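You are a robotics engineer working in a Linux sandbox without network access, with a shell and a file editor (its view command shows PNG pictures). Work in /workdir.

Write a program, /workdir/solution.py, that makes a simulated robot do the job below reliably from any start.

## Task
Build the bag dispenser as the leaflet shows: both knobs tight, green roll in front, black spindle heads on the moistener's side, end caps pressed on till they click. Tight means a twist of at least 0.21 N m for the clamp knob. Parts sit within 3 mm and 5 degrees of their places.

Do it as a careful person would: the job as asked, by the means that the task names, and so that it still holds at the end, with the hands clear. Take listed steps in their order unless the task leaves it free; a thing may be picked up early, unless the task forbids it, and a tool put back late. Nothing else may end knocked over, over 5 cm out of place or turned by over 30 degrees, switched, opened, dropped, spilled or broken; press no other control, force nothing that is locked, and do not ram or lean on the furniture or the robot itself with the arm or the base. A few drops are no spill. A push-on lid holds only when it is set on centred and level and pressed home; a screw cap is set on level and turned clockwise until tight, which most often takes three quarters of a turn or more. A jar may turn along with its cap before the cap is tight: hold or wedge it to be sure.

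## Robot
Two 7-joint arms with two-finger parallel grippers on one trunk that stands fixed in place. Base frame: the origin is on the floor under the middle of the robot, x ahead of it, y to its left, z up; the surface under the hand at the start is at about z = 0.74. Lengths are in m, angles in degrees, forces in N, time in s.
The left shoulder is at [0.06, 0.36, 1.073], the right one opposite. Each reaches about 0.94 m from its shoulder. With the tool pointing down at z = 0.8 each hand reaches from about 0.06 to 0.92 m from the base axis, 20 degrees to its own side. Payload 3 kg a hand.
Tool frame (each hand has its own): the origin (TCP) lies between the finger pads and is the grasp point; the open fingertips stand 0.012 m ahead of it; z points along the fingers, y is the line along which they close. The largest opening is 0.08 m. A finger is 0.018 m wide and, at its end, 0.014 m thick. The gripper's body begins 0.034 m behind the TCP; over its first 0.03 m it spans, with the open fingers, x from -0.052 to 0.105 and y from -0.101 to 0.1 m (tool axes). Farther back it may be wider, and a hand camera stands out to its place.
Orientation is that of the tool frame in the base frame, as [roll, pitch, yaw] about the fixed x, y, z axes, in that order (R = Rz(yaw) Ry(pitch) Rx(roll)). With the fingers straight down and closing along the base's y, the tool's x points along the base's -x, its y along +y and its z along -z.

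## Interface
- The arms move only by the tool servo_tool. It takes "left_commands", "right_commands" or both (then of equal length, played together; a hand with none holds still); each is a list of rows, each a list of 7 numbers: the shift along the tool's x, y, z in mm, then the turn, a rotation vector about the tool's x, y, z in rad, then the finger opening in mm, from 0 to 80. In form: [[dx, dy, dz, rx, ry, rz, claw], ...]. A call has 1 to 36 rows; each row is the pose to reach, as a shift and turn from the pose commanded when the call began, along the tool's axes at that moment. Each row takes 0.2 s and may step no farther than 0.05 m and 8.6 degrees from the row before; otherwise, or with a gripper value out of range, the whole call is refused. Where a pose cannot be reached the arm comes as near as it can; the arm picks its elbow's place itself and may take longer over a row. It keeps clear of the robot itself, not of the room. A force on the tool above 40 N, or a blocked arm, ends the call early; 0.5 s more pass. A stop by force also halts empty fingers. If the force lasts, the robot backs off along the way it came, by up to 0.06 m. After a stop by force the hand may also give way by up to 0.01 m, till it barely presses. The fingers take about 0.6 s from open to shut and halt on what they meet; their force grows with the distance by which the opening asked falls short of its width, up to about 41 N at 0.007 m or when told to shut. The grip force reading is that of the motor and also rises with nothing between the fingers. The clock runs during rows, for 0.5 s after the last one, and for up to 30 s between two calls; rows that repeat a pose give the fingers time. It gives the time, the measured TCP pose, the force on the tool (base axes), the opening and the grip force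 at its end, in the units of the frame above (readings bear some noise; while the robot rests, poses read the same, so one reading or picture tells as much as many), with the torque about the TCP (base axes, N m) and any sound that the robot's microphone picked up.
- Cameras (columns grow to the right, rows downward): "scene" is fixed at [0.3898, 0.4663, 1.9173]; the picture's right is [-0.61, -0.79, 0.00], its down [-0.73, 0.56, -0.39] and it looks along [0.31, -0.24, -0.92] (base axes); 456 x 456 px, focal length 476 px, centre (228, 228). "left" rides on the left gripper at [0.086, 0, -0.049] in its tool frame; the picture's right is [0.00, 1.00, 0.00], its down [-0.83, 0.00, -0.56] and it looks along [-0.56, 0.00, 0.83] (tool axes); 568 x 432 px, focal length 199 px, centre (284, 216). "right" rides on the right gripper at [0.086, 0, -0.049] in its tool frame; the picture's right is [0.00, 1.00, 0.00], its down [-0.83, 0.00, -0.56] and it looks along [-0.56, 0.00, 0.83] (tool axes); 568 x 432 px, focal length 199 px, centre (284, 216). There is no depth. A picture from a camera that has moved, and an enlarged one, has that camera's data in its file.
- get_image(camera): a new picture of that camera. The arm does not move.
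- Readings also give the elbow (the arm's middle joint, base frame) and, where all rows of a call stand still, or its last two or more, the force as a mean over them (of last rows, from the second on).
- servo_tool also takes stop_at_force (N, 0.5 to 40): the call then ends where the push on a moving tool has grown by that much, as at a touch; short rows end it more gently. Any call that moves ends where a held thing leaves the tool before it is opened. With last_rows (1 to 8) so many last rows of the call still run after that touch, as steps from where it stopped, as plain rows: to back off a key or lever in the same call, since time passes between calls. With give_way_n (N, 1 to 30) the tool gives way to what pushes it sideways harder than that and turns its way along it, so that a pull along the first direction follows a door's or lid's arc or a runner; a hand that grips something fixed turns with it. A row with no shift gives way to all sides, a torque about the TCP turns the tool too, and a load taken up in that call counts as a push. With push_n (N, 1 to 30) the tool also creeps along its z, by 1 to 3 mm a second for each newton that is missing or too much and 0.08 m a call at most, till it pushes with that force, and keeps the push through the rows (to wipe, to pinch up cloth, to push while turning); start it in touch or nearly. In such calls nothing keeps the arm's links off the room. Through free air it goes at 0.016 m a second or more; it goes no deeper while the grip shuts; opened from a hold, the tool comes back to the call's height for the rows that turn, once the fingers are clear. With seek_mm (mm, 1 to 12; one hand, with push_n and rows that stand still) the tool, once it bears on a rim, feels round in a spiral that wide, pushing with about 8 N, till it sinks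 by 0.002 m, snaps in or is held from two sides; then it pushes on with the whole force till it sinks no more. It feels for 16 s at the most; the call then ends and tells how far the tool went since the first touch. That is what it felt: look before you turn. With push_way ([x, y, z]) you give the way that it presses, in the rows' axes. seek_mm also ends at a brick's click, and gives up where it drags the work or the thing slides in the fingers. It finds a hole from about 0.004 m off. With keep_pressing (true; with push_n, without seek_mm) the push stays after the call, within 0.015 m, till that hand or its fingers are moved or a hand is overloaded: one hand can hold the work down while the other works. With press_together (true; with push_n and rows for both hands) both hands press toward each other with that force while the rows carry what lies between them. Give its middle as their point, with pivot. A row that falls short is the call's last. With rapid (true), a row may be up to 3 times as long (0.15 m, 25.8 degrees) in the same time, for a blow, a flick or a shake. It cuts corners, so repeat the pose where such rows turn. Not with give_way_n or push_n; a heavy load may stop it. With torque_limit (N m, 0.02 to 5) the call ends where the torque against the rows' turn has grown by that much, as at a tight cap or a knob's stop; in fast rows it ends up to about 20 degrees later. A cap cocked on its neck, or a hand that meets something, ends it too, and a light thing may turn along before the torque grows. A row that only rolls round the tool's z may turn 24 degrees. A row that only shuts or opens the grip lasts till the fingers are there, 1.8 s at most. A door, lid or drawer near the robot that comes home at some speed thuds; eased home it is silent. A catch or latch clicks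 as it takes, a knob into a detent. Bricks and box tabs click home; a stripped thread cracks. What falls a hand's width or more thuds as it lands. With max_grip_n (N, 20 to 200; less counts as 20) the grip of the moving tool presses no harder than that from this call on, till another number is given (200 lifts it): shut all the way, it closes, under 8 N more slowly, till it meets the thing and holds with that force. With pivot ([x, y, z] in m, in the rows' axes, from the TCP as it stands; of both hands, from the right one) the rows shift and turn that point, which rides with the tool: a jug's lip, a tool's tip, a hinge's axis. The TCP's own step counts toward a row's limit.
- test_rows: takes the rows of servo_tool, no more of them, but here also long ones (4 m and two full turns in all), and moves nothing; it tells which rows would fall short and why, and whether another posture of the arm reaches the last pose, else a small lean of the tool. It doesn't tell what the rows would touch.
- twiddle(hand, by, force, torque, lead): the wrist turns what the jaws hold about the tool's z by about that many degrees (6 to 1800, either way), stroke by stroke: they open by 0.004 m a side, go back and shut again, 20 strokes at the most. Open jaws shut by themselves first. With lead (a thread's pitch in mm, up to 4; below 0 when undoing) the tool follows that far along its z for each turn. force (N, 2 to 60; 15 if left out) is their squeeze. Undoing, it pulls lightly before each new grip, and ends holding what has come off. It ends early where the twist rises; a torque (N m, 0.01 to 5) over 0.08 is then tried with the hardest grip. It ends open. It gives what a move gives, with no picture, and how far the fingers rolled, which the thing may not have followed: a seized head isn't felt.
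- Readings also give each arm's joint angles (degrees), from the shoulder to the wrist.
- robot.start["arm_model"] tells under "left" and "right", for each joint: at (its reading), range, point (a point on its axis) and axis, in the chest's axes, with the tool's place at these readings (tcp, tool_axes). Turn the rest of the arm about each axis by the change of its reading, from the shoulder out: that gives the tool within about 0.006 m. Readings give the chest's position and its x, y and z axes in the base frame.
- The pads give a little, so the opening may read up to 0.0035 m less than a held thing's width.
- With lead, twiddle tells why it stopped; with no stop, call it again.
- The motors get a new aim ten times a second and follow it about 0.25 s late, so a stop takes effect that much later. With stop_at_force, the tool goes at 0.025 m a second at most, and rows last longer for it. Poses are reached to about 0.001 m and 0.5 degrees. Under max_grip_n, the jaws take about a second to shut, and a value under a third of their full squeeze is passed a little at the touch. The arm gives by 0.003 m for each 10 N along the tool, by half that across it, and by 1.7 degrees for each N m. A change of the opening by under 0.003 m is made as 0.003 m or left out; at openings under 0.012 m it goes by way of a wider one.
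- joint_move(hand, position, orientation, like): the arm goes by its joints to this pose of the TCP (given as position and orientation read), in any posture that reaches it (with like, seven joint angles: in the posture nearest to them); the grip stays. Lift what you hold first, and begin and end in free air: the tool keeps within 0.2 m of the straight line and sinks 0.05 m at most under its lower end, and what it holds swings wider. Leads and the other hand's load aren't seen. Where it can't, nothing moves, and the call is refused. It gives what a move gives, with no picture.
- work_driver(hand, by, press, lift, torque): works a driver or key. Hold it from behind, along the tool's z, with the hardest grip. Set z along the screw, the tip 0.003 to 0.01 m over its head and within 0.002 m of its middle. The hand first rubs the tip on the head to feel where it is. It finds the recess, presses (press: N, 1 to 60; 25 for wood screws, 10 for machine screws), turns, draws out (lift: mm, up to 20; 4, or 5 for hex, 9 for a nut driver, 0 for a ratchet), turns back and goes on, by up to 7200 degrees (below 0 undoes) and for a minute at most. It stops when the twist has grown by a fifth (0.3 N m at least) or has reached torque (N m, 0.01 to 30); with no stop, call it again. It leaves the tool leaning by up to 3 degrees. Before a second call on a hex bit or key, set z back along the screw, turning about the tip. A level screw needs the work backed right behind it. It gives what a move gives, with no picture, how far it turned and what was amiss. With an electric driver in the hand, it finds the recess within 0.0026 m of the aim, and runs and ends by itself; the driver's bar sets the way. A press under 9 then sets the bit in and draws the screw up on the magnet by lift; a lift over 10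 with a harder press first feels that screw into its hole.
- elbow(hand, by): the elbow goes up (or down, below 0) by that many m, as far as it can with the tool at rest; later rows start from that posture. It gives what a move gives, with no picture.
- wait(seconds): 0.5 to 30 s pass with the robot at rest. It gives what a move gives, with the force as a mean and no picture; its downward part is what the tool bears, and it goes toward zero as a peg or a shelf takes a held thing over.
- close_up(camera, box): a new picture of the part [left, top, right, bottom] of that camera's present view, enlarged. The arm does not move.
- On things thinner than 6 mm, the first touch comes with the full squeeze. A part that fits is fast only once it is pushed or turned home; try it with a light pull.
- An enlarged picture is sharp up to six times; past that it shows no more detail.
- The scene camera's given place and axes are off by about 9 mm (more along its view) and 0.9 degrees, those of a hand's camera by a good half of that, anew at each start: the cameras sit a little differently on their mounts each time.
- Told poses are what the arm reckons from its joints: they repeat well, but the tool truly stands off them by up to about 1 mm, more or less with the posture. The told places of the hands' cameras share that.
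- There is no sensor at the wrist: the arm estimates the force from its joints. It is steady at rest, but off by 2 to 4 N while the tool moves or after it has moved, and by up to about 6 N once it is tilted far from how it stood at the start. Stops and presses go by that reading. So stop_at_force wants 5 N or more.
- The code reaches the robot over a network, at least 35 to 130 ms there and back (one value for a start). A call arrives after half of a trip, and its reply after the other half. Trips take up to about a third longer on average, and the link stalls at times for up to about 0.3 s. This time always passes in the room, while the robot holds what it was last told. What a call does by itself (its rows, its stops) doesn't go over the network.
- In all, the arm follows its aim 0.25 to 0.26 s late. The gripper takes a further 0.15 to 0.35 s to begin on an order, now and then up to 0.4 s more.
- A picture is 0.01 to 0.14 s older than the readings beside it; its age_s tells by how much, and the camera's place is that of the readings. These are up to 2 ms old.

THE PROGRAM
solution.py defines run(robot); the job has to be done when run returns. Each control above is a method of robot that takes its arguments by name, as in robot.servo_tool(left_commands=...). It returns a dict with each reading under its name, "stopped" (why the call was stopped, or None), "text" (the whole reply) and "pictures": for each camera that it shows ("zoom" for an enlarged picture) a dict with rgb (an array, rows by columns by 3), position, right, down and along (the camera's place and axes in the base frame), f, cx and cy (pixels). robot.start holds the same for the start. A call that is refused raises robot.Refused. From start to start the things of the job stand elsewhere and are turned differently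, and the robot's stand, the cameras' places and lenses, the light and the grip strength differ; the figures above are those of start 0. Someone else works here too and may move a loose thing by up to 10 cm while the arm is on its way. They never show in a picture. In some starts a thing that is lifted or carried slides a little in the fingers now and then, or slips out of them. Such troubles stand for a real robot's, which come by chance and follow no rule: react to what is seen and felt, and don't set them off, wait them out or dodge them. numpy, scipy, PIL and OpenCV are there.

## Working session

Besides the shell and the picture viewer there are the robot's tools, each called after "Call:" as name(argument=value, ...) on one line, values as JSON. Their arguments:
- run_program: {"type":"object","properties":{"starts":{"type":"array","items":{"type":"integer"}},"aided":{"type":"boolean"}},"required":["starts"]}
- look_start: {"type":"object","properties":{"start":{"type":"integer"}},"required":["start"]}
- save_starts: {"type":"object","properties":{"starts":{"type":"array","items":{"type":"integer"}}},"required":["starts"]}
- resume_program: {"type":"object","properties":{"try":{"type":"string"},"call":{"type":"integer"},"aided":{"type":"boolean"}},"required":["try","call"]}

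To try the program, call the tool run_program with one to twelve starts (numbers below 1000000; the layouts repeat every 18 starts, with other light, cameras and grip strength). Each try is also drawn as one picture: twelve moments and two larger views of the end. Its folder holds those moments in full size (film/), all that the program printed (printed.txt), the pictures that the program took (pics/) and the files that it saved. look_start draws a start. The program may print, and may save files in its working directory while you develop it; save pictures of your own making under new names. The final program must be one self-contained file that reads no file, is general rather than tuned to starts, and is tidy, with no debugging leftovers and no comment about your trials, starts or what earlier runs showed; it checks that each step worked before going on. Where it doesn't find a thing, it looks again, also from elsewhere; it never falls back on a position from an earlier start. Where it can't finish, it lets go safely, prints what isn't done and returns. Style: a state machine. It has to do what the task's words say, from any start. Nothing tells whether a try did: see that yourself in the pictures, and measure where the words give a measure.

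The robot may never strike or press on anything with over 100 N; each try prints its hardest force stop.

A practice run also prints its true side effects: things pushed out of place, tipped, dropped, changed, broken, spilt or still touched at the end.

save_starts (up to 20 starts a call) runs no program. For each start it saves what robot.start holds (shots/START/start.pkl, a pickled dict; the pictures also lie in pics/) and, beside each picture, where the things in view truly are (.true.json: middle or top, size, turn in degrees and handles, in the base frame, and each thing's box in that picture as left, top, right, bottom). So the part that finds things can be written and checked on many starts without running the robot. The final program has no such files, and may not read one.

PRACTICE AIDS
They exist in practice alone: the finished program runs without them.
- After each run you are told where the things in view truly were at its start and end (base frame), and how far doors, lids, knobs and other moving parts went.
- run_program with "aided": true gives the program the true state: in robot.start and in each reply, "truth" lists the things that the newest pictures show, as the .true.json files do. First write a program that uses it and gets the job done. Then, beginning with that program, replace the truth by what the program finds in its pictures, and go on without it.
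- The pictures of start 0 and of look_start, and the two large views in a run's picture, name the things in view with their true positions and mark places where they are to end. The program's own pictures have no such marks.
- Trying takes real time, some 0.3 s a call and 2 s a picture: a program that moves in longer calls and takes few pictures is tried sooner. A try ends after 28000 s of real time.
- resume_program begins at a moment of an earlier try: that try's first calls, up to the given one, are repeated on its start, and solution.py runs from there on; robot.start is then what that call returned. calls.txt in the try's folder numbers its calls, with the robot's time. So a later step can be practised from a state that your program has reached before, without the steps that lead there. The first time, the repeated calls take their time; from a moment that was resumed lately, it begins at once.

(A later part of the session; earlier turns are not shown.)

```bash
cd /workdir && cat src/c_vision.py
```

```text
# ---------------------------------------------------------------- things

class Kind:
    def __init__(self, name, shape, *rests):
        """Each rest is a way to lie: axes, height over the table, and the turns about the vertical to be tried."""
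        self.name, self.shape = name, shape
        self.rests = [(frame((0, 0, lift * MM - (shape.cloud @ axes[2]).min()), axes), yaws) for axes, lift, yaws in rests]


LEVEL = np.eye(3)
ALL_ROUND, HALF_ROUND, NO_TURN = range(0, 360, 6), range(0, 180, 10), (0,)
BASE = Kind("base", draw_base(), (LEVEL, 0, ALL_ROUND))
CHEEK = Kind("cheek", draw_cheek(), (LEVEL, 0, ALL_ROUND))
KNOB = Kind("knob", draw_knob(), (LEVEL, 0, NO_TURN))
SPINDLE = Kind("spindle", draw_spindle(), (rot(Y, 2.3), 0, ALL_ROUND), (LEVEL, 14.3, ALL_ROUND))
RED_ROLL = Kind("red roll", draw_roll("red"), (LEVEL, 0, HALF_ROUND))
GREEN_ROLL = Kind("green roll", draw_roll("green"), (LEVEL, 0, HALF_ROUND))
CAP = Kind("end cap", draw_cap(), (LEVEL, -0.4, HALF_ROUND))
TONGUE = Kind("tongue bar", draw_tongue())
NOTICE = Kind("notice plate", draw_plate([(78, 75)], 5, "grey"))
MOISTENER = Kind("moistener", draw_moistener(), (LEVEL, 0, NO_TURN))
REST = Kind("spindle rest", draw_rest(), (LEVEL, 0, HALF_ROUND[:9]), (LEVEL, 0, HALF_ROUND[9:]))
BLOCK = Kind("plate block", draw_block(False), (LEVEL, 0, HALF_ROUND))
FULL_BLOCK = Kind("plate block", draw_block(True), (LEVEL, 0, ALL_ROUND))
LEAFLET = Kind("leaflet", draw_leaflet(), (rot(Y, 30), 0, range(-30, 31, 3)))


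class Part:
    def __init__(self, kind, pose):
        self.kind, self.shape, self.pose = kind, kind.shape, pose
        self.holder = None
        self.riders = []
        self.support = 0.0

    @property
    def middle(self):
        return apply(self.pose, (self.shape.bounds.low + self.shape.bounds.high) / 2)

    def move_to(self, pose):
        """Takes along the parts that sit on this one."""
        for rider in self.riders:
            rider.pose = pose @ inv(self.pose) @ rider.pose
        self.pose = pose

    def hides(self, points, eye):
        back = inv(self.pose)
        return self.shape.hides(apply(back, points), apply(back, eye), -0.75 * MM)

    def overlaps(self, other):
        return (np.linalg.norm(self.middle - other.middle) < 0.008
                or clearance(self.shape, self.pose, other.shape, other.pose) < -2 * MM)


# ---------------------------------------------------------------- pictures

OPPONENT = np.array([[0.577, 0.577, 0.577], [1.06, -1.06, 0], [0.61, 0.61, -1.22]], np.float32)
CELL = 0.004
AREA = ((0.46, -0.56), (1.12, 0.76))


class View:
    """One picture of a hand camera, with the pose of the tool that took it."""

    def __init__(self, arm, picture):
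        self.arm, self.tool, self.hand = arm, arm.pose, draw_hand(round(arm.opening / MM), False)
        self.focal, self.centre = picture["f"], np.array([picture["cx"], picture["cy"]]) - 0.5
        self.rgb = np.asarray(picture["rgb"])

    @property
    def camera(self):
        return self.tool @ self.arm.mount

    def shades(self):
        return cv2.GaussianBlur(self.rgb.astype(np.float32) @ OPPONENT.T, (0, 0), 0.7)

    @property
    def tones(self):
        return np.log(cv2.GaussianBlur(self.rgb.astype(np.float32), (0, 0), 0.5) + 3)

    def masks(self):
        """Where each colour shows, judged against the table's own tone."""
        tones = self.tones - self.arm.table_tone
        red, yellow, light = tones[..., 0] - tones[..., 1], tones[..., 1] - tones[..., 2], tones.mean(2)
        green, blue = (red < -0.3) & (yellow > -0.05), (red < -0.3) & (yellow < -0.33)
        plain = (red + yellow < -0.14 - 0.4 * (light + 0.45).clip(-0.4, 0)) & ~green & ~blue
        return {"green": green, "blue": blue, "grey": plain & (light > -0.3), "black": plain & (light < -0.3),
                "red": (red > 0.3) & (yellow < 0.35 * red + 0.05),
                "orange": (red > -0.02) & (red < 0.7) & (yellow > 0.5 - 0.5 * light),
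                "wood": (red > -0.08) & (red < 0.45) & (yellow > 0.11) & (yellow < 0.5 - 0.5 * light),
                "yellow": (red > -0.25) & (red < 0.1) & (yellow > 0.3) & (light > -0.2),
                "table": (np.abs(red) < 0.1) & (np.abs(yellow) < 0.15)}

    def mask(self, colours):
        return np.any([self.masks[colour] for colour in colours], axis=0).astype(np.float32)

    def past_hand(self):
        """The pixels that look past the hand."""
        height, width = self.rgb.shape[:2]
        pixels = np.stack(np.meshgrid(np.arange(2, width, 4), np.arange(2, height, 4)), axis=-1)
        far = apply(self.arm.mount, np.insert((pixels.reshape(-1, 2) - self.centre) / self.focal, 2, 1, axis=1))
        blocked = self.hand.hides(far, self.arm.mount[:3, 3], 3 * MM).reshape(pixels.shape[:2])
        return cv2.resize(blocked.astype(np.uint8), (width, height), interpolation=cv2.INTER_NEAREST) == 0

    def project(self, points):
        """Pixels of points, the points in the camera's frame, and which of them lie within the picture."""
        local = apply(inv(self.camera), points)
        ahead = local[:, 2] > 0.02
        local[~ahead, 2] = 1
        pixels = self.focal * local[:, :2] / local[:, 2:] + self.centre
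        return pixels, local, ahead & ((pixels > 3) & (pixels < np.array(self.rgb.shape[1::-1]) - 4)).all(1)

    def shows(self, points, things):
        """The same, without the points that the hand or a thing hides."""
        pixels, local, seen = self.project(points)
        seen[seen] = ~self.hand.hides(apply(inv(self.tool), points[seen]), self.arm.mount[:3, 3], 1.5 * MM)
        for thing in things:
            seen[seen] = ~thing.hides(points[seen], self.camera[:3, 3])
        return pixels, local, seen


def sample(image, pixels):
    pixels = pixels.astype(np.float32)
    return cv2.remap(image, pixels[..., 0], pixels[..., 1], cv2.INTER_LINEAR, borderMode=cv2.BORDER_REPLICATE)


def pick(image, pixels):
    columns, rows = np.round(pixels).astype(int).T
    return image[rows, columns]


def table_tone(views):
    points = np.stack(np.meshgrid(np.arange(0.6, 0.9, 0.01), np.arange(-0.4, 0.5, 0.01), [TABLE]), -1).reshape(-1, 3)
    found = []
    for view in views:
        pixels, _, seen = view.shows(points, [])
        found.append(pick(view.tones, pixels[seen]))
    return np.median(np.vstack(found), axis=0)


# ---------------------------------------------------------------- measuring by edges

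ON_TABLE = np.array([0.01, 0.01, 0, 0, 0, 0.15])
IN_HAND = np.array([0.003, 0.0005, 0.003, 0.015, 0.1, 0.015])
ANY_WAY = np.array([0.004, 0.004, 0.004, 0.06, 0.06, 0.06])
MOUNT_PLAY = np.array([0.005, 0.005, 0.005, 0.01, 0.01, 0.01])
ROUGH, FINE = (6, 5, 4, 3, 2, 1.5), (2.5, 2, 1.4, 1, 0.7, 0.5)


def nearest_edges(view, pixels, normals, spread, paint, outline):
    """Offset and strength of the likeliest edge along each normal; an outline should have its paint inside."""
    reach = int(min(40, 2.5 * spread.max())) + 1
    steps = np.arange(-reach - 2, reach + 3)
    along = pixels[:, None] + steps[:, None] * normals[:, None]
    sideways = (normals[:, ::-1] * (-1.5, 1.5))[:, None]
    profile = sum(sample(view.shades, along + k * sideways) for k in (-1, 0, 1)) / 3
    slope = np.linalg.norm(profile[:, 2:] - profile[:, :-2], axis=2)
    before, middle, after = slope[:, :-2], slope[:, 1:-1], slope[:, 2:]
    strength = (middle >= before) * (middle > after) * (middle > 3.5) * middle ** 2 / (middle ** 2 + 60)
    if paint is not None:
        inside = sample(paint, along)
        strength[outline] *= 0.35 + 0.65 * (inside[:, :-4] - inside[:, 4:]).clip(0)[outline]
    best = (strength * np.exp(-0.5 * (steps[2:-2] / spread[:, None]) ** 2)).argmax(1)
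    a, b, c, strength = (values[np.arange(len(best)), best] for values in (before, middle, after, strength))
    return steps[2:-2][best] + 0.5 * (a - c) / np.minimum(a - 2 * b + c, -1e-6), strength


def edge_readings(view, part, things, spread):
    """A part's visible edge points, the pixels per metre by which they move, and where the picture has them."""
    points, tangents, outward = part.shape.seen_from(apply(inv(part.pose), view.camera[:3, 3]))
    points = apply(part.pose, points)
    pixels, local, seen = view.shows(points, things)
    if seen.sum() < 4:
        return None
    into_camera = view.camera[:3, :3].T @ part.pose[:3, :3]
    local, outward = local[seen], outward[seen] @ into_camera.T
    plane = np.cross(local, tangents[seen] @ into_camera.T)
    plane *= np.where((plane * outward).sum(1) < 0, -1, 1)[:, None] / (np.hypot(*plane[:, :2].T)[:, None] + 1e-12)
    scale = view.focal / local[:, 2]
    spread = np.maximum(spread * MM * scale, 1.0)
    paint = view.mask(part.shape.colours) if part.shape.colours else None
    offsets, strength = nearest_edges(view, pixels[seen], plane[:, :2], spread, paint, outward.any(1))
    return points[seen], plane * scale[:, None] @ view.camera[:3, :3].T, offsets, strength, spread


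def leverage(handle, points, gradients):
    """How the offsets change with a small twist in the frame of handle."""
    gradients = gradients @ handle[:3, :3]
    return np.c_[gradients, np.cross(apply(inv(handle), points), gradients)]


def fit(parts, views, things, spreads=FINE, play=ON_TABLE, arms=()):
    """Moves the parts, and the camera mounts of the arms given, until drawn and pictured edges agree."""
    members = [(k, member) for k, part in enumerate(parts) for member in (part, *part.riders)]
    things = list(dict.fromkeys([member for _, member in members] + list(things)))
    plays = np.concatenate([IN_HAND if part.holder else play for part in parts] + [MOUNT_PLAY] * len(arms))
    moved, owners, hits = np.zeros(len(plays)), np.zeros(0), np.zeros(0)
    for spread in spreads:
        handles = [part.holder.pose if part.holder else frame(part.middle) for part in parts]
        blocks = []
        for view, (number, (k, member)) in itertools.product(views, enumerate(members)):
            readings = edge_readings(view, member, things, spread)
            if readings:
                rows = np.zeros((len(readings[0]), len(parts) + len(arms), 6))
                rows[:, k] = leverage(handles[k], *readings[:2])
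                if view.arm in arms:
                    rows[:, len(parts) + arms.index(view.arm)] = -leverage(view.camera, *readings[:2])
                blocks.append((rows.reshape(len(rows), -1) * plays, *readings[2:], np.full(len(rows), number)))
        if not blocks:
            break
        rows, offsets, strength, widths, owners = map(np.concatenate, zip(*blocks))
        step = np.zeros(len(plays))
        for _ in range(6):
            misses = 2 * (offsets - rows @ step) / widths
            weights = 0.4 * strength / (1 + misses ** 2) ** 2 / np.maximum(widths, 1.4) ** 2
            step = np.linalg.solve((rows.T * weights) @ rows + np.eye(len(step)), rows.T @ (weights * offsets) - moved)
        moved += step
        hits = (np.abs(misses) < 1.6) * np.minimum(strength / 0.3, 1)
        twists = [twist(values) for values in (step * plays).reshape(-1, 6)]
        for part, handle, change in zip(parts, handles, twists):
            part.move_to(handle @ change @ inv(handle) @ part.pose)
        for arm, change in zip(arms, twists[len(parts):]):
            arm.mount = arm.mount @ change
    for number, (_, member) in enumerate(members):
        own = owners == number
        member.support = hits[own].sum() / (own.sum() + 10) * painted(member, views, things)
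    for part in parts:
        part.support = max(member.support for member in (part, *part.riders))


def painted(part, views, things):
    """The share of a part's visible body that has its colours."""
    clouds = [solid.cloud() for solid in part.shape.solids if solid.colour]
    if not clouds:
        return 1.0
    points = apply(part.pose, np.vstack([0.7 * cloud + 0.3 * cloud.mean(0) for cloud in clouds]))
    found = []
    for view in views:
        pixels, _, seen = view.shows(points, [thing for thing in things if thing is not part])
        found.extend(pick(view.mask(part.shape.colours), pixels[seen]))
    return np.mean(found) if found else 0.0


# ---------------------------------------------------------------- finding by colour

TableTop = collections.namedtuple("TableTop", "front right left")


def footprints(things):
    """For each cell of the table, the distance to the nearest of the things."""
    free = np.ones(np.ceil(np.diff(AREA, axis=0)[0] / CELL).astype(int) + (60, 0), np.uint8)
    for thing in things:
        for solid in thing.shape.solids:
            cells = np.round((apply(thing.pose, solid.cloud())[:, :2] - AREA[0]) / CELL).astype(np.int32)
            cv2.fillConvexPoly(free, cv2.convexHull(cells[:, ::-1].copy()), 0)
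    return cv2.distanceTransform(free, cv2.DIST_L2, 5) * CELL


class Overview:
    """Several views thrown onto level planes over the table, where things are looked for by their colours."""

    def __init__(self, views, top=None):
        self.views = views
        self.grid = np.stack(np.meshgrid(*(np.arange(a, b, CELL) for a, b in zip(*AREA)), indexing="ij"), axis=-1)
        self.maps = {}
        self.top = top or self.table_top()

    def evidence(self, colour, height):
        """For each cell at a height, the share of the views in which it has a colour."""
        key = colour, round(height / CELL)
        if key not in self.maps:
            points = np.insert(self.grid.reshape(-1, 2), 2, TABLE + key[1] * CELL, axis=1)
            votes, looks = np.zeros((2, len(points)), np.float32)
            for view in self.views:
                pixels, local, seen = view.project(points)
                weights = pick(view.past_hand, pixels[seen]) * 0.09 / (local[seen] ** 2).sum(1)
                votes[seen] += weights * pick(view.masks[colour], pixels[seen])
                looks[seen] += weights
            self.maps[key] = (votes / (looks + 0.1)).reshape(self.grid.shape[:2])
        return self.maps[key]

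    def table_top(self):
        xs, ys = self.grid[:, 0, 0], self.grid[0, :, 1]
        cover = self.evidence("table", 0)[:, np.abs(ys) < 0.3].mean(1)
        front = xs[np.argmax(cover > 0.6 * cover.max())]
        sides = ys[self.evidence("table", 0)[xs > front].mean(0) > 0.3]
        return TableTop(front, sides.min(), sides.max())

    def stencils(self, shape, rest):
        """Slices through a shape: each asks for its colour inside, and for none of it just outside."""
        span = int(np.linalg.norm(apply(rest, shape.cloud)[:, :2], axis=1).max() / CELL) + 5
        cells = np.mgrid[-span:span + 1, -span:span + 1].reshape(2, -1).T * CELL
        for colour in shape.colours:
            heights = np.concatenate([apply(rest, solid.cloud())[:, 2] for solid in shape.solids if solid.colour == colour])
            levels = heights.min() + np.ptp(heights) * np.array([0.04, 0.45, 0.85] if np.ptp(heights) > 0.025 else [0.5])
            beside = np.inf
            for height in levels:
                away = shape.distance(apply(inv(rest), np.insert(cells, 2, height, axis=1)), colour)
                beside = np.minimum(beside, away)
                inside, outside = away < 1.5 * MM, (beside > 3 * MM) & (beside < 12 * MM)
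                stencil = (inside / inside.sum() - 0.6 * outside / outside.sum()) / len(levels) / len(shape.colours)
                yield self.evidence(colour, height), stencil.reshape(2 * span + 1, -1).astype(np.float32)

    def peaks(self, shape, rest, yaws, count, allowed):
        stencils = list(self.stencils(shape, rest))
        size = len(stencils[0][1])
        best, best_yaw = np.zeros((2, *self.grid.shape[:2]), np.float32)
        for yaw in yaws:
            turn = cv2.getRotationMatrix2D((size // 2, size // 2), yaw, 1)
            score = sum(cv2.filter2D(evidence, -1, cv2.warpAffine(stencil, turn, (size, size)), borderType=cv2.BORDER_REPLICATE)
                        for evidence, stencil in stencils)
            best_yaw[score > best], best = yaw, np.maximum(best, score)
        best[~allowed] = 0
        for _ in range(count):
            cell = np.unravel_index(best.argmax(), best.shape)
            if best[cell] > 0.1:
                yield flat(*self.grid[cell], best_yaw[cell]) @ rest
            best[np.linalg.norm(self.grid - self.grid[cell], axis=2) < 0.025] = 0

    def find(self, kind, count, things, earlier=()):
        """The likeliest parts of a kind that stand clear of the things already known; earlier poses are tried too."""
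        if count < 1:
            return []
        x, y = self.grid.transpose(2, 0, 1)
        inset = 0.2 if kind is LEAFLET else 0.0
        allowed = (x > self.top.front + 1.5 * inset) & (y > self.top.right + inset) & (y < self.top.left - inset)
        allowed &= footprints([thing for thing in things if thing.kind not in (BASE, REST)])[:len(x)] > 0
        poses = [pose for rest, yaws in kind.rests for pose in self.peaks(kind.shape, rest, yaws, count + 2, allowed)]
        guesses = [Part(kind, pose) for pose in (*poses, *earlier)]
        for guess in guesses:
            fit([guess], self.views, things, ROUGH)
        found = []
        for guess in sorted(guesses, key=lambda part: -part.support):
            if guess.support > 0.15 and not any(guess.overlaps(thing) for thing in things + found):
                found.append(guess)
        return found[:count]
```

```bash
cd /workdir && cat src/d_arm.py src/e_world.py
```

```text
# ---------------------------------------------------------------- arms

DOWN = np.diag([-1.0, 1.0, -1.0])
MOUNT = frame((0.086, 0, -0.0492), Rotation.from_euler("ZYX", [90, 0, -34.22], degrees=True).as_matrix())
WRIST_BACK, WRIST_ASIDE, STRETCH, HALF_TURN = 0.207, 0.088, 0.712, 154.0


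class Trouble(Exception):
    """A step has not worked out."""


class Lost(Trouble):
    def __init__(self, part):
        super().__init__(f"the {part.kind.name} is not where it was thought to be")
        self.part = part


def posture(position, turn, lean=(0, 0, 0)):
    """A tool pose: pointing down, turned about the vertical, then leant by a rotation vector in degrees."""
    return frame(position, Rotation.from_rotvec(np.radians(lean)).as_matrix() @ rot(Z, turn) @ DOWN)


def lean_of(pose):
    return unit(np.cross(-Z, pose[:3, 2])) * np.degrees(np.arccos(np.clip(-pose[2, 2], -1, 1)))


class Arm:
    def __init__(self, robot, name):
        self.robot, self.name = robot, name
        self.side = 1 if name == "left" else -1
        self.shoulder = np.array([0.06, 0.36 * self.side, 1.073])
        self.other = None
        self.mount, self.table_tone = MOUNT, None
        self.load = self.width = self.pose = None
        self.read(robot.start)
        self.claw = min(self.opening / MM, 80.0)

    def read(self, reply):
        axes = Rotation.from_euler("xyz", reply[self.name + "_orientation"], degrees=True).as_matrix()
        before, self.pose = self.pose, frame(reply[self.name + "_position"], axes)
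        self.opening = reply[self.name + "_gripper_width"]
        self.force = np.array(reply[self.name + "_contact_force"])
        self.torque = np.array(reply[self.name + "_torque"])
        if self.load:
            self.load.move_to(self.pose @ inv(before) @ self.load.pose)

    def call(self, control, **arguments):
        try:
            reply = getattr(self.robot, control)(**arguments)
        except self.robot.Refused as refusal:
            raise Trouble(f"{control} was refused: {refusal}") from refusal
        self.read(reply)
        self.other.read(reply)
        self.mind_load()
        self.other.mind_load()
        return reply

    def mind_load(self):
        part = self.load
        if part and not self.claw and self.opening < self.width - 2.5 * MM:
            self.width = self.opening
            if self.opening < 2 * MM:
                self.let_go()
            raise Trouble(f"the {part.kind.name} has slipped in the fingers")

    def let_go(self):
        if self.load:
            self.load.holder, self.load = None, None

    def hand(self, opening=None):
        return draw_hand(round((self.opening if opening is None else opening) / MM), True)

    def middle_turn(self, pose):
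        return heading(pose[:3, 3] - self.shoulder) - 45 * self.side

    def turn_of(self, pose):
        """The tool's turn about the vertical, counted so that it does not jump within the wrist's range."""
        upright = Rotation.from_rotvec(-np.radians(lean_of(pose))).as_matrix() @ pose[:3, :3]
        return self.middle_turn(pose) + wrap(heading(-upright[:, 0]) - self.middle_turn(pose))

    def strain(self, pose):
        """How near a pose is to the limits of the arm; it is in reach below 1."""
        fingers = pose[:3, 2]
        flange = pose[:3, 3] - WRIST_BACK * fingers - self.shoulder
        wrist = flange - WRIST_ASIDE * unit(flange - (flange @ fingers) * fingers)
        return max(1 + (np.linalg.norm(wrist) - STRETCH) / 0.04,
                   1 + (abs(self.turn_of(pose) - self.middle_turn(pose)) - HALF_TURN) / 30, 0)

    def between(self, start, goal, step=0.03, swing=6.5):
        """Poses from start to goal that begin and end gently and turn the way that the wrist can."""
        first, last = (np.r_[pose[:3, 3], self.turn_of(pose), lean_of(pose)] for pose in (start, goal))
        change = last - first
        needed = max(np.linalg.norm(change[:3]) / step, np.linalg.norm(change[3:]) / swing)
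        speeds = np.ones(int(needed) + 2)
        speeds[[0, -1]] = 0.5
        rows = first + np.cumsum(speeds)[:, None] / speeds.sum() * change
        return [posture(row[:3], row[3], row[4:]) for row in rows]

    def rows(self, poses, origin):
        twists = [untwist(inv(origin) @ pose) for pose in poses]
        return [[*(values[:3] / MM).tolist(), *values[3:].tolist(), float(self.claw)] for values in twists]

    def play(self, poses, origin=None, **options):
        """Runs through poses, counted from where the hand is or was last told to be; gives the last reply."""
        origin = self.pose if origin is None else origin
        while True:
            angles = [gap(origin, pose)[1] for pose in poses[:36]]
            count = next((k for k, angle in enumerate(angles) if angle > 165), len(angles))
            reply = self.call("servo_tool", **{self.name + "_commands": self.rows(poses[:count], origin)}, **options)
            origin, poses = poses[count - 1], poses[count:]
            if reply["stopped"] or not poses:
                return reply

    def move(self, *goals, step=0.03):
        """Goes through free air."""
        for _ in range(2):
            corners = (self.pose, *goals)
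            reply = self.play([pose for a, b in zip(corners, goals) for pose in self.between(a, b, step)])
            distance, angle = gap(self.pose, goals[-1])
            if not reply["stopped"] and distance < 0.005 and angle < 3:
                return
            log('   missed', D(inv(goals[-1]) @ self.pose), reply['text'].splitlines()[-1])  # DEV
            if reply["stopped"] or distance > 0.015 or angle > 6:
                break
            goals = goals[-1:]
        raise Trouble(f"the {self.name} hand did not get there: {reply['stopped'] or 'out of reach'}")

    def settle(self, goal, within=0.25 * MM):
        """Takes out what a move has left over."""
        for _ in range(3):
            distance, angle = gap(self.pose, goal)
            if distance < within and angle < 0.2:
                break
            self.move(goal)

    def feel(self, shift, force, step=1.5 * MM):
        """Goes straight on slowly and stops at a touch; gives the reply."""
        count = int(np.linalg.norm(shift) / step) + 1
        return self.play([shifted(self.pose, shift * (k + 1) / count) for k in range(count)], stop_at_force=force)

    def set_claw(self, claw):
        self.claw = float(np.clip(claw, 0, 80))
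        return self.play([self.pose] * 3)

    def look(self, centre=None, radius=0.0):
        """A whole picture, or an enlarged one that holds a ball about a point."""
        if centre is None:
            return View(self, self.robot.get_image(camera=self.name)["pictures"][self.name])
        local = apply(inv(self.pose @ self.mount), centre)
        half_size = np.array([284.0, 216.0])
        scale = 199 / max(local[2], 0.02)
        half = half_size * np.clip(scale * radius / half_size[1], 1 / 6, 1)
        middle = np.clip(half_size + scale * local[:2], half, 2 * half_size - half)
        box = [*(middle - half).tolist(), *(middle + half).tolist()]
        return View(self, self.robot.close_up(camera=self.name, box=box)["pictures"]["zoom"])


# ---------------------------------------------------------------- the table and what stands on it

STOCK = ((BASE, 1), (LEAFLET, 1), (CHEEK, 2), (RED_ROLL, 1), (GREEN_ROLL, 1), (FULL_BLOCK, 1),
         (MOISTENER, 1), (SPINDLE, 2), (REST, 1), (KNOB, 2), (CAP, 2))
SLOTS = {NOTICE: drawn(0, SLOT, SLOT_FLOOR), TONGUE: drawn(0, -SLOT, SLOT_FLOOR)}
SURVEY = ((0.66, 0.46, 0), (0.74, 0.38, 140), (0.72, 0.20, 20), (0.66, 0.06, 75))
SURVEY_MIDDLE, SURVEY_HEIGHT = 0.1, 0.98
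SURE = 0.3


class World:
    """What is known of the things on the table, and how the hands get about between them."""

    def __init__(self, robot):
        self.left, self.right = self.arms = [Arm(robot, name) for name in HANDS]
        self.left.other, self.right.other = self.right, self.left
        self.things = []
        self.base = self.block = self.top = None

    def all_of(self, kind):
        return [thing for thing in self.things if thing.kind is kind]

    def loose(self, kind):
        return [thing for thing in self.all_of(kind) if thing not in self.base.riders]

    def tour(self, shift=0.0):
        """Pictures of the whole table from both hands."""
        views = []
        for arm in (self.right, self.left):
            self.park(arm.other)
            for x, aside, turn in SURVEY:
                place = (x - shift, SURVEY_MIDDLE + arm.side * (aside + shift), SURVEY_HEIGHT)
                self.travel(arm, posture(place, -turn * arm.side))
                views.append(arm.look())
        return views

    def take_stock(self, views):
        """Finds every thing and the true places of the cameras; gives the kinds that were not all found."""
        for arm in self.arms:
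            arm.mount, arm.table_tone = MOUNT, table_tone([view for view in views if view.arm is arm])
        fit(Overview(views).find(BASE, 1, []), views, [], (8, 6, 5, 4, 3, 2, 2), arms=self.arms)
        overview = Overview(views)
        self.top, self.things = overview.top, []
        for kind, count in STOCK:
            self.things += overview.find(kind, count, self.things)
        missing = [kind for kind, count in STOCK if len(self.all_of(kind)) < count]
        if not missing:
            parts = [thing for thing in self.things if thing.kind is not LEAFLET]
            fit(parts, views, self.things, (3, 2, 1.5, 1.5), arms=self.arms)
            self.base = self.all_of(BASE)[0]
            self.unpack(self.all_of(FULL_BLOCK)[0])
        return missing

    def unpack(self, full):
        self.block = Part(BLOCK, full.pose)
        self.block.riders = [Part(kind, full.pose @ slot) for kind, slot in SLOTS.items()]
        self.things = [thing for thing in self.things if thing is not full] + [self.block] + self.block.riders

    def retake_stock(self, views):
        """Finds every thing anew, with the base and the block keeping what they carry; gives the kinds that are missing."""
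        overview, earlier, missing = Overview(views, self.top), self.things, []
        self.things = self.all_of(LEAFLET)
        for carrier in (self.base, self.block):
            if not self.follow(carrier, overview):
                missing.append(carrier.kind)
            self.things += [carrier, *carrier.riders]
        for kind, count in STOCK[2:] + ((NOTICE, 1), (TONGUE, 1)):
            if kind is not FULL_BLOCK:
                poses = [thing.pose for thing in earlier if thing.kind is kind and thing not in self.things]
                self.things += overview.find(kind, count - len(self.all_of(kind)), self.things, poses)
                if len(self.all_of(kind)) < count:
                    missing.append(kind)
        return missing

    def follow(self, carrier, overview):
        """Finds the base or the block where it was, or where it has been moved to."""
        before, trials = carrier.pose, []
        kind = FULL_BLOCK if carrier is self.block and len(carrier.riders) > 1 else carrier.kind
        for pose in [before] + [guess.pose for guess in overview.find(kind, 1, self.things)]:
            carrier.move_to(min(pose, pose @ drawn(0, 0, 0, 180), key=lambda turned: gap(before, turned)[1]))
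            fit([carrier], overview.views, self.things, ROUGH)
            trials.append((carrier.support, carrier.pose))
        support, pose = max(trials, key=lambda trial: trial[0])
        carrier.move_to(pose if support >= SURE else before)
        return support >= SURE

    def distance(self, shape, pose, skip=()):
        """How far a shape at a pose keeps from every thing, up to FAR."""
        middle = apply(pose, (shape.bounds.low + shape.bounds.high) / 2)
        return min([clearance(shape, pose, thing.shape, thing.pose) for thing in self.things if thing not in skip
                    and np.linalg.norm(thing.middle - middle) < shape.radius + thing.shape.radius + FAR], default=FAR)

    def room(self, arm, tool, opening, skip=()):
        """How far a hand at a pose keeps from the things and the table."""
        hand = arm.hand(opening)
        return min(self.distance(hand, tool, skip), apply(tool, hand.cloud)[:, 2].min() - TABLE + 2 * MM)

    def room_laden(self, arm, tool):
        room = self.room(arm, tool, max(arm.opening, arm.claw * MM), [arm.load])
        if arm.load:
            pose = tool @ inv(arm.pose) @ arm.load.pose
            height = apply(pose, arm.load.shape.cloud)[:, 2].min() - TABLE
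            room = min(room, height, self.distance(arm.load.shape, pose, [arm.load]))
        return room

    def travel(self, arm, goal, claw=None):
        """Takes a hand and its load to a pose, as high over the things between as it has to be."""
        arm.claw = arm.claw if claw is None else min(claw, 80.0)
        ends = arm.pose, goal
        wanted = [min(0.012, self.room_laden(arm, end) - 1 * MM) for end in ends]
        for height in max(end[2, 3] for end in ends) + np.arange(0, 0.2, 0.02):
            up, over = (shifted(end, (height - end[2, 3]) * Z) for end in ends)
            crossing = arm.between(up, over, 0.015, 6)
            needs = [min(0.012, *(room + np.linalg.norm(pose[:3, 3] - end[:3, 3]) / 4 for room, end in zip(wanted, ends)))
                     for pose in crossing]
            if all(self.room_laden(arm, pose) >= need for pose, need in zip(crossing, needs)):
                break
        arm.move(*[pose for pose, end in ((up, arm.pose), (over, goal)) if gap(pose, end)[0] > 2 * MM], goal)

    def park(self, arm):
        goal = posture((0.48, 0.52 * arm.side, 1.03), 0)
        if gap(arm.pose, goal)[0] > 0.02:
            self.travel(arm, goal)

    def visit(self, arm, goal, claw=None):
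        """Travels, once the other hand is out of the way."""
        nearest = min(arm.side * (pose[1, 3] - arm.other.pose[1, 3]) for pose in (arm.pose, goal))
        if nearest < 0.36 and not arm.other.load:
            self.park(arm.other)
        self.travel(arm, goal, claw)

    def measure(self, arm, part, spreads=ROUGH[2:] + FINE[2:], play=ON_TABLE):
        """Looks closely at a part from where the hand is; tells whether it is there.

        An end cap looks much alike from all sides, so it is tried in every direction that it may have.
        """
        before, view = part.pose, arm.look(part.middle, 1.1 * part.shape.radius + 0.008)
        trials = []
        for turn in range(0, 360, 360 if part.kind is not CAP else 180 if part.holder else 30):
            part.move_to(before @ drawn(0, 0, 0, turn))
            fit([part], [view], self.things, spreads, play)
            trials.append((part.support, part.pose))
        part.support, pose = max(trials, key=lambda trial: trial[0])
        part.move_to(pose if part.support >= SURE else before)
        if len(trials) > 1: log('   trials', np.array([t[0] for t in trials]), np.array([heading(t[1][:3, 0]) for t in trials]).round())  # DEV
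        return part.support >= SURE
```

```bash
cd /workdir && cat src/f_handling.py src/g_base.py
```

```text
# ---------------------------------------------------------------- picking and placing

Grip = collections.namedtuple("Grip", "pose width spare cost")
Plan = collections.namedtuple("Plan", "arm grip pick place")
HOVER = 0.065


def grips(points, closing, width, spare, tilts=(0, 12, -12, 25, -25, 40, -40)):
    """Grips from above on points of a drawing, the first point being the best, with the camera on either side."""
    found = []
    for (rank, point), sign, tilt in itertools.product(enumerate(points), (1, -1), tilts):
        fingers = rot(closing, tilt) @ -Z
        axes = np.column_stack([np.cross(sign * closing, fingers), sign * closing, fingers])
        found.append(Grip(frame(np.array(point) * MM, axes), width * MM, spare * MM, 0.4 * rank))
    return found


ROLL_GRIPS = [grip._replace(spare=spare * MM, cost=grip.cost + cost) for spare, cost in ((14, 0), (6, 0.2))
              for grip in grips([(0, 0, 5), (-20, 0, 5), (20, 0, 5)], Y, 51.6, 0, (0, 12, -12))]
GRIPS = {
    CHEEK: grips([(0, 0, 75), (0, 20, 75), (0, -20, 75), (0, 40, 75), (0, -40, 75)], X, 5, 28),
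    KNOB: grips([(0, 0, 30)], Y, 29.5, 16),
    SPINDLE: grips([(-13, 0, 6)], Y, 23.5, 14),
    RED_ROLL: ROLL_GRIPS,
    GREEN_ROLL: ROLL_GRIPS,
    CAP: grips([(-2, 0, 5)], Y, 22.4, 16) + [grip._replace(cost=1) for grip in grips([(0, 0, 5)], X, 20, 14)],
    NOTICE: grips([(0, 0, 65)], Y, 5, 18),
    TONGUE: grips([(0, 0, 27.5)], Y, 4.6, 18),
    MOISTENER: grips([(0, 0, 23)], Y, 40, 14),
}
ROUND_ABOUT = {KNOB: Z, MOISTENER: Z, SPINDLE: X, CAP: X, RED_ROLL: X, GREEN_ROLL: X}
REVERSIBLE = (RED_ROLL, GREEN_ROLL, TONGUE)


def alike(kind, pose):
    """The poses in which a part looks and works the same."""
    axis, turns = ROUND_ABOUT.get(kind), [np.eye(3)]
    if axis is not None:
        upright = np.degrees(np.arctan2(-pose[2, 1], pose[2, 2])) if axis is X else 0.0
        turns = [rot(axis, upright + angle) for angle in range(0, 360, 15)]
    if kind in REVERSIBLE:
        turns += [turn @ rot(Z, 180) for turn in turns]
    return [pose @ frame(axes=turn) for turn in turns]


class Handler(World):
    """Takes parts up, carries them and puts them down."""

    def ranked(self, arm, tools, extras=itertools.repeat(0.0)):
        """The tool poses that are in reach, cheapest first."""
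        found = []
        for tool, extra in zip(tools, extras):
            if tool[2, 2] < -0.6:
                strain = arm.strain(tool)
                if strain < 1:
                    found.append((extra + np.linalg.norm(lean_of(tool)) / 35 + strain + abs(arm.turn_of(tool) - arm.middle_turn(tool)) / 500, tool))
        return sorted(found, key=lambda option: option[0])

    def first_clear(self, arm, options, opening, skip=(), least=1.5 * MM):
        """The cheapest option that the hand can come down to."""
        best = np.inf, None
        for cost, tool in options:
            if cost >= best[0]:
                break
            room = min(self.room(arm, tool @ drawn(0, 0, -back), opening, skip) for back in (0, 15, 35))
            cost += 60 * max(0.0, 0.005 - room)
            if room > least and cost < best[0]:
                best = cost, tool
        return best

    def picks(self, arm, part, grip):
        tools = [pose @ grip.pose for pose in alike(part.kind, part.pose)]
        if part.kind is not CHEEK:
            return self.ranked(arm, tools)
        swings = (0, 10, -10, 20, -20, 30, -30, 38, -38)
        return self.ranked(arm, [tools[0] @ frame(axes=rot(grip.pose[:3, :3].T @ Y, swing)) for swing in swings],
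                           [abs(swing) / 40 for swing in swings])

    def yielding(self, part):
        """A roll next to a roll makes way for a finger that comes down between them."""
        rolls = self.loose(RED_ROLL) + self.loose(GREEN_ROLL)
        return [roll for roll in rolls if roll is not part] if part in rolls else []

    def choose(self, part, target, arms=None, options=None, needs=lambda tool: True):
        """The best hand and grip with which a part can be taken from where it is and put at a target."""
        drafts = []
        for arm, grip in itertools.product(arms or self.arms, options or GRIPS[part.kind]):
            picks = self.picks(arm, part, grip)
            places = picks and self.ranked(arm, filter(needs, [pose @ grip.pose for pose in alike(part.kind, target)]))
            if places:
                drafts.append((grip.cost + picks[0][0] + places[0][0], arm, grip, picks, places))
        best, yielding = (np.inf, None), self.yielding(part)
        for bound, arm, grip, picks, places in sorted(drafts, key=lambda draft: draft[0]):
            if bound < best[0]:
                cost_there, place = self.first_clear(arm, places, grip.width + 0.004, [part], 0.5 * MM)
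                if cost_there == np.inf:
                    continue
                cost_here, pick = self.first_clear(arm, picks, grip.width + grip.spare)
                if pick is None and yielding and grip.spare < 0.01:
                    cost_here, pick = self.first_clear(arm, [(cost + 2, tool) for cost, tool in picks], grip.width + grip.spare, yielding)
                if grip.cost + cost_here + cost_there < best[0]:
                    best = grip.cost + cost_here + cost_there, Plan(arm, grip, pick, place)
        return best[1]

    def take(self, part, target, **wishes):
        """Takes up a part so that it can go to a target, after a last look from above; gives the plan, if there is one."""
        for _ in range(3):
            plan, before = self.choose(part, target, **wishes), part.pose
            if not plan:
                return None
            log('take', part.kind.name, plan.arm.name, P(plan.pick), P(plan.place))  # DEV
            self.visit(plan.arm, plan.pick @ drawn(0, 0, -HOVER / MM), (plan.grip.width + plan.grip.spare) / MM)
            if not self.measure(plan.arm, part):
                break
            distance, angle = gap(before, part.pose)
            if distance < 0.008 and angle < 10:
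                self.grasp(part, plan.arm, plan.grip, part.pose @ inv(before) @ plan.pick)
                return plan
        raise Lost(part)

    def grasp(self, part, arm, grip, tool):
        arm.move(tool @ drawn(0, 0, -35), tool, step=0.015)
        arm.settle(tool, 0.6 * MM)
        arm.set_claw(0)
        if not -0.005 < arm.opening - grip.width < 0.003:
            raise Lost(part)
        for carrier in self.things:
            carrier.riders = [rider for rider in carrier.riders if rider is not part]
        arm.load, part.holder, arm.width = part, arm, arm.opening
        if part.kind is CHEEK:
            part.pose = arm.pose @ inv(grip.pose)
        sunk = max(0.0, TABLE - apply(part.pose, part.shape.cloud)[:, 2].min())
        arm.move(shifted(arm.pose, (0.035 + sunk) * Z), step=0.01)
        self.check_load(arm, ROUGH[1:] + FINE[2:])

    def check_load(self, arm, spreads=ROUGH[3:] + FINE[2:]):
        """Measures how a part sits in the fingers."""
        if not self.measure(arm, arm.load, spreads):
            raise Lost(arm.load)

    def release(self, arm, spare=0.005):
        """Opens a little and draws the hand back."""
        arm.set_claw((arm.opening + 2 * MM + spare) / MM)
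        arm.let_go()
        arm.move(arm.pose @ drawn(0, 0, -HOVER / MM), step=0.015)

    def tool_for(self, arm, target, like):
        """The tool pose nearest to a given one that puts the load at a target."""
        tools = [pose @ inv(arm.load.pose) @ arm.pose for pose in alike(arm.load.kind, target)]
        return min(tools, key=lambda tool: gap(tool, like)[1])

    def free_spots(self, part, pose, keep_off=()):
        """Places on the table for a part, nearest first, away from all else and from the base's way."""
        here = pose[:2, 3]
        places = [np.array([x, y]) for x in np.arange(self.top.front + 0.05, 0.9, 0.025) for y in np.arange(-0.4, 0.56, 0.025)]
        for place in sorted(places, key=lambda place: np.linalg.norm(place - here)):
            spot = shifted(pose, np.r_[place - here, 0])
            if (apply(spot, part.shape.cloud)[:, 0].min() > self.top.front + 0.025 and self.distance(part.shape, spot, [part]) >= FAR
                    and all(clearance(part.shape, spot, *taken) >= FAR for taken in keep_off)):
                yield spot

    def put_down(self, arm, spot, like, clear=0.005):
        """Sets the load down; from a height of clear on, it goes by touch."""
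        part = arm.load
        self.visit(arm, shifted(self.tool_for(arm, spot, like), (clear + 0.02) * Z))
        self.measure(arm, part)
        above = shifted(self.tool_for(arm, spot, like), clear * Z)
        arm.move(above, step=0.01)
        arm.settle(above)
        arm.feel(-(clear + 1 * MM) * Z, 7)
        self.release(arm, 0.012)
        part.pose = spot
        return self.measure(arm, part)

    def lying(self, kind, pose):
        """How a kind of part lies on the table under a pose."""
        return flat(*pose[:2, 3], heading(pose[:3, 0])) @ kind.rests[0][0]

    def unload(self, arm):
        """Empties a hand: a plate goes back into its slot, any other part onto a free spot of the table."""
        part = arm.load
        if part.kind in SLOTS:
            slot = self.block.pose @ SLOTS[part.kind]
            if self.put_down(arm, slot, slot @ GRIPS[part.kind][0].pose if part.kind is NOTICE else arm.pose, 0.015):
                self.block.riders.append(part)
            return
        for spot in self.free_spots(part, self.lying(part.kind, part.pose)):
            tool = self.tool_for(arm, spot, arm.pose)
            if arm.strain(tool) < 0.8 and self.room(arm, tool, arm.opening + 0.014, [part]) > 1 * MM:
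                self.put_down(arm, spot, arm.pose)
                return
        raise Trouble(f"there is no place to put the {part.kind.name} down")

    def shift_to(self, part, spots):
        """Carries a part to the first of some spots that a hand can bring it to."""
        for spot in spots:
            plan = self.take(part, spot)
            if plan:
                if not self.put_down(plan.arm, spot, plan.place):
                    raise Lost(part)
                return
        raise Trouble(f"there is no place to which a hand can bring the {part.kind.name}")

    def relay(self, part, target, wishes):
        """Puts a part down at a place from where it can be brought to a target as wished."""
        def leads_on(spot):
            lies, part.pose = part.pose, spot
            plan, part.pose = self.choose(part, target, **wishes), lies
            return plan

        spots = self.free_spots(part, self.lying(part.kind, target)) if part.kind.rests else ()
        self.shift_to(part, filter(leads_on, itertools.islice(spots, 0, 90, 3)))

    def set_aside(self, part, keep_off):
        self.shift_to(part, itertools.islice(self.free_spots(part, part.pose, keep_off), 0, 40, 2))


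# ---------------------------------------------------------------- turning the base to face the robot

FACING, STEP_TURN, STEP_LENGTH, AXLE = -90.0, 5.0, 0.015, 0.145
BEST_PLACE = np.array([0.665, 0.04])
FIXTURES = (LEAFLET, REST, BLOCK, NOTICE, TONGUE, SPINDLE)
ELBOW_ROOM = Shape(30)
ELBOW_ROOM.rod((0, 0, 55), (0, 0, 100), 100)
Step = collections.namedtuple("Step", "x y turns stud move")


class Route:
    """A way for the base to a place where both hands can work on it with its front toward the robot.

    A hand lifts one stud a little; the base then trails on its far edge like a cart on its axle.
    """

    def __init__(self, world):
        self.world, self.yaw = world, heading(world.base.pose[:3, 0])
        others = [thing for thing in world.things if thing is not world.base]
        self.fixed = footprints([thing for thing in others if thing.kind in FIXTURES])
        self.movable = footprints([thing for thing in others if thing.kind not in FIXTURES])
        self.plate = np.stack(np.meshgrid(np.linspace(-0.142, 0.142, 21), np.linspace(-0.088, 0.088, 13), [0]), -1).reshape(-1, 3)
        self.offsets = functools.cache(self.offsets)

    def offsets(self, turns):
        cells = np.round(self.plate @ rot(Z, self.yaw + turns * STEP_TURN).T / CELL).astype(int)
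        return cells[:, 0] * self.fixed.shape[1] + cells[:, 1]

    def pose(self, step):
        return flat(step.x, step.y, self.yaw + step.turns * STEP_TURN)

    def rooms(self, step):
        row, column = round((step.x - AREA[0][0]) / CELL), round((step.y - AREA[0][1]) / CELL)
        cells = self.offsets(step.turns) + row * self.fixed.shape[1] + column
        return self.fixed.take(cells, mode="clip").min(), self.movable.take(cells, mode="clip").min()

    def askew(self, step):
        return abs(wrap(self.yaw + step.turns * STEP_TURN - FACING))

    def will_do(self, step, slack=0.0):
        """Facing the robot, well on the table, and with its back within the left hand's reach."""
        return (self.askew(step) < 3 + 300 * slack and step.x > self.world.top.front + 0.095 - slack and step.y < 0.14 + slack
                and math.hypot(step.x + 0.012, 0.36 - step.y) < 0.775 + slack)

    def inset(self, step):
        """How far the studs, pins and ring keep from the table's edge, on which they can catch."""
        yaw = math.radians(self.yaw + step.turns * STEP_TURN)
        cos, sin = math.cos(yaw), math.sin(yaw)
        nearest = min(-STUD * abs(cos) - 4, -83 * abs(cos) - 24 * abs(sin) - 3, RING[0] * cos - RING[1] * sin - 24.5)
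        return step.x + nearest * MM - self.world.top.front

    def stretch(self, step, stud):
        """How far a stud is from the nearer shoulder."""
        yaw, arm = math.radians(self.yaw + step.turns * STEP_TURN), stud * STUD * MM
        return math.hypot(step.x + arm * math.cos(yaw) - 0.06, abs(step.y + arm * math.sin(yaw)) - 0.36)

    def following(self, step):
        yaw = math.radians(self.yaw + step.turns * STEP_TURN)
        for stud, move in itertools.product((1, -1), ((1, 0), (-1, 0), (0, 1), (0, -1))):
            ahead = STEP_LENGTH * move[0] - stud * AXLE
            axle = step.x + ahead * math.cos(yaw), step.y + ahead * math.sin(yaw)
            after = yaw + math.radians(STEP_TURN) * move[1]
            cos, sin = stud * math.cos(after), stud * math.sin(after)
            x, y = axle[0] + AXLE * cos, axle[1] + AXLE * sin
            on_table = min(x - 0.035, axle[0] - 0.088 * abs(sin) - 0.006) > self.world.top.front and abs(y) < 0.3
            following = Step(x, y, step.turns + move[1], stud, move)
            if on_table and max(self.stretch(step, stud), self.stretch(following, stud)) < 0.78:
                yield following

    def plan(self, stud=0):
        """The steps from where the base is; none if it may stay. Loose parts may lie in their way."""
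        start = Step(*self.world.base.pose[:2, 3], 0, stud, None)
        if self.will_do(start, 0.006):
            return []
        margins = np.minimum(0.012, np.array(self.rooms(start)) - CELL / 2)
        queue, seen, order = [(0.0, 0, 0.0, (start,), False)], set(), itertools.count(1)
        while queue:
            _, _, cost, steps, arrived = heapq.heappop(queue)
            last = steps[-1]
            key = round(last.x / 0.008), round(last.y / 0.008), last.turns, last.stud
            if arrived:
                return list(steps[1:])
            if key in seen or abs(last.turns) * STEP_TURN > 280:
                continue
            seen.add(key)
            if self.will_do(last):
                total = cost + 3 * math.hypot(last.x - BEST_PLACE[0], 0.6 * (last.y - BEST_PLACE[1]))
                heapq.heappush(queue, (total, next(order), total, steps, True))
            for step in self.following(last):
                fixed, movable = self.rooms(step)
                if fixed >= margins[0]:
                    tightness = 1 + 100 * max(0.0, 0.03 - min(fixed, movable)) + 0.5 * (self.inset(step) < 0.008)
                    total = (cost + (0.022 if step.move[1] else 0.015) * tightness + 0.12 * (movable < margins[1])
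                             + 0.4 * (step.stud != last.stud) + 0.08 * (step.move != last.move))
                    heapq.heappush(queue, (total + 0.008 * self.askew(step), next(order), total, steps + (step,), False))
        raise Trouble("there is no way to turn the base toward the robot")

    def swept(self, steps):
        """The room that the base and the hand on its stud take up along some steps."""
        return [(shape, self.pose(step) @ drawn(x * step.stud, 0, 0)) for step in steps for shape, x in ((BASE.shape, 0), (ELBOW_ROOM, STUD))]

    def in_the_way(self, steps):
        base = self.world.base
        return [thing for thing in self.world.things if thing is not base and thing.kind not in FIXTURES
                and min(clearance(base.shape, self.pose(step), thing.shape, thing.pose) for step in steps)
                < min(0.006, clearance(base.shape, base.pose, thing.shape, thing.pose) - 3 * MM)]


class Hauler(Handler):
    stud = 0

    def stud_tool(self, pose, stud, angle, height=26):
        """The tool on a stud of the base, turned by an angle against the base."""
        return posture(apply(pose, np.array([stud * STUD, 0, height]) * MM), heading(pose[:3, 0]) + angle)

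    def steps_followed(self, arm, angle, route, leg):
        """The leading steps through which one grip on a stud can go."""
        tool = self.stud_tool(self.base.pose, leg[0].stud, angle)
        if arm.strain(tool) > 1 or self.room(arm, tool, 0.024, [self.base]) < 0.006:
            return []
        for count, step in enumerate(leg):
            before, tool = tool, self.stud_tool(route.pose(step), step.stud, angle)
            if (arm.strain(tool) > 1 or abs(arm.turn_of(tool) - arm.turn_of(before)) > 90
                    or self.room(arm, tool, 0.024, [self.base]) < 0.006):
                return leg[:count]
        return leg

    def haul(self, route, steps):
        """Takes a stud and leads the base through a run of like steps; gives the number of steps done.

        The stud creeps out along the pads, so the fingers close as nearly as they can along the way it goes.
        """
        stud, move = steps[0].stud, steps[0].move
        run = list(itertools.takewhile(lambda step: (step.stud, step.move) == (stud, move), steps[:7]))
        insets = [route.inset(step) for step in run]
        climbs = min(insets) < 0.025 and insets[-1] >= insets[0]
        options = []
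        for arm, angle in itertools.product(self.arms, range(0, 360, 15)):
            skew = abs(wrap(angle - 90 * move[0], 180))
            leg = self.steps_followed(arm, angle, route, run[:3] if climbs or skew > 15 else run)
            distance, turn = gap(arm.pose, self.stud_tool(self.base.pose, stud, angle))
            if leg:
                options.append((skew / 20 + distance * 4 + turn / 100 - len(leg), skew, arm, angle, leg))
        if not options:
            tool = self.stud_tool(self.base.pose, stud, 0)
            self.set_aside(min(self.loose(CHEEK), key=lambda cheek: gap(cheek.pose, tool)[0]), route.swept(steps))
            return 0
        _, skew, arm, angle, leg = min(options, key=lambda option: option[0])
        self.visit(arm, shifted(self.stud_tool(self.base.pose, stud, angle), 0.04 * Z), 24)
        if not self.measure(arm, self.base):
            raise Lost(self.base)
        tool = self.stud_tool(self.base.pose, stud, angle)
        arm.move(tool, step=0.015)
        arm.set_claw(0)
        if not 0.004 < arm.opening < 0.011:
            raise Lost(self.base)
        tools = [tool] + [self.stud_tool(route.pose(step), stud, angle) for step in leg]
        tools[-1] = shifted(tools[-1], 1.5 * MM * unit(tools[-1][:3, 3] - tools[-2][:3, 3]))
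        corners = [tool] + [shifted(corner, (0.011 if climbs else 0.007) * Z) for corner in tools] + [tools[-1]]
        pace = 0.004 if climbs or skew > 15 else 0.01
        reply = arm.play([pose for a, b in zip(corners, corners[1:]) for pose in arm.between(a, b, pace)], tool)
        log('   haul', len(leg), move, arm.name, angle, skew, arm.force, round(arm.opening*1000,1), P(arm.pose))  # DEV
        self.base.pose = route.pose(leg[-1])
        arm.set_claw(24)
        arm.move(shifted(arm.pose, 0.04 * Z), step=0.015)
        if reply["stopped"] or not self.measure(arm, self.base, (12, 9) + ROUGH):
            raise Lost(self.base)
        return len(leg)

    def square_base(self):
        """Follows a route for as long as the base keeps to it; tells whether the base is in place."""
        route = Route(self)
        steps = route.plan(self.stud)
        if not steps:
            return True
        blockers = route.in_the_way(steps)
        log('route', len(steps), [b.kind.name for b in blockers], P(self.base.pose))  # DEV
        if blockers:
            self.set_aside(blockers[0], route.swept(steps))
        while steps and not blockers:
            count = self.haul(route, steps)
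            if not count:
                break
            distance, askew = gap(self.base.pose, route.pose(steps[count - 1]))
            self.stud, steps = steps[0].stud, steps[count:]
            if distance > 0.007 or askew > 2.5:
                break
        return False
```

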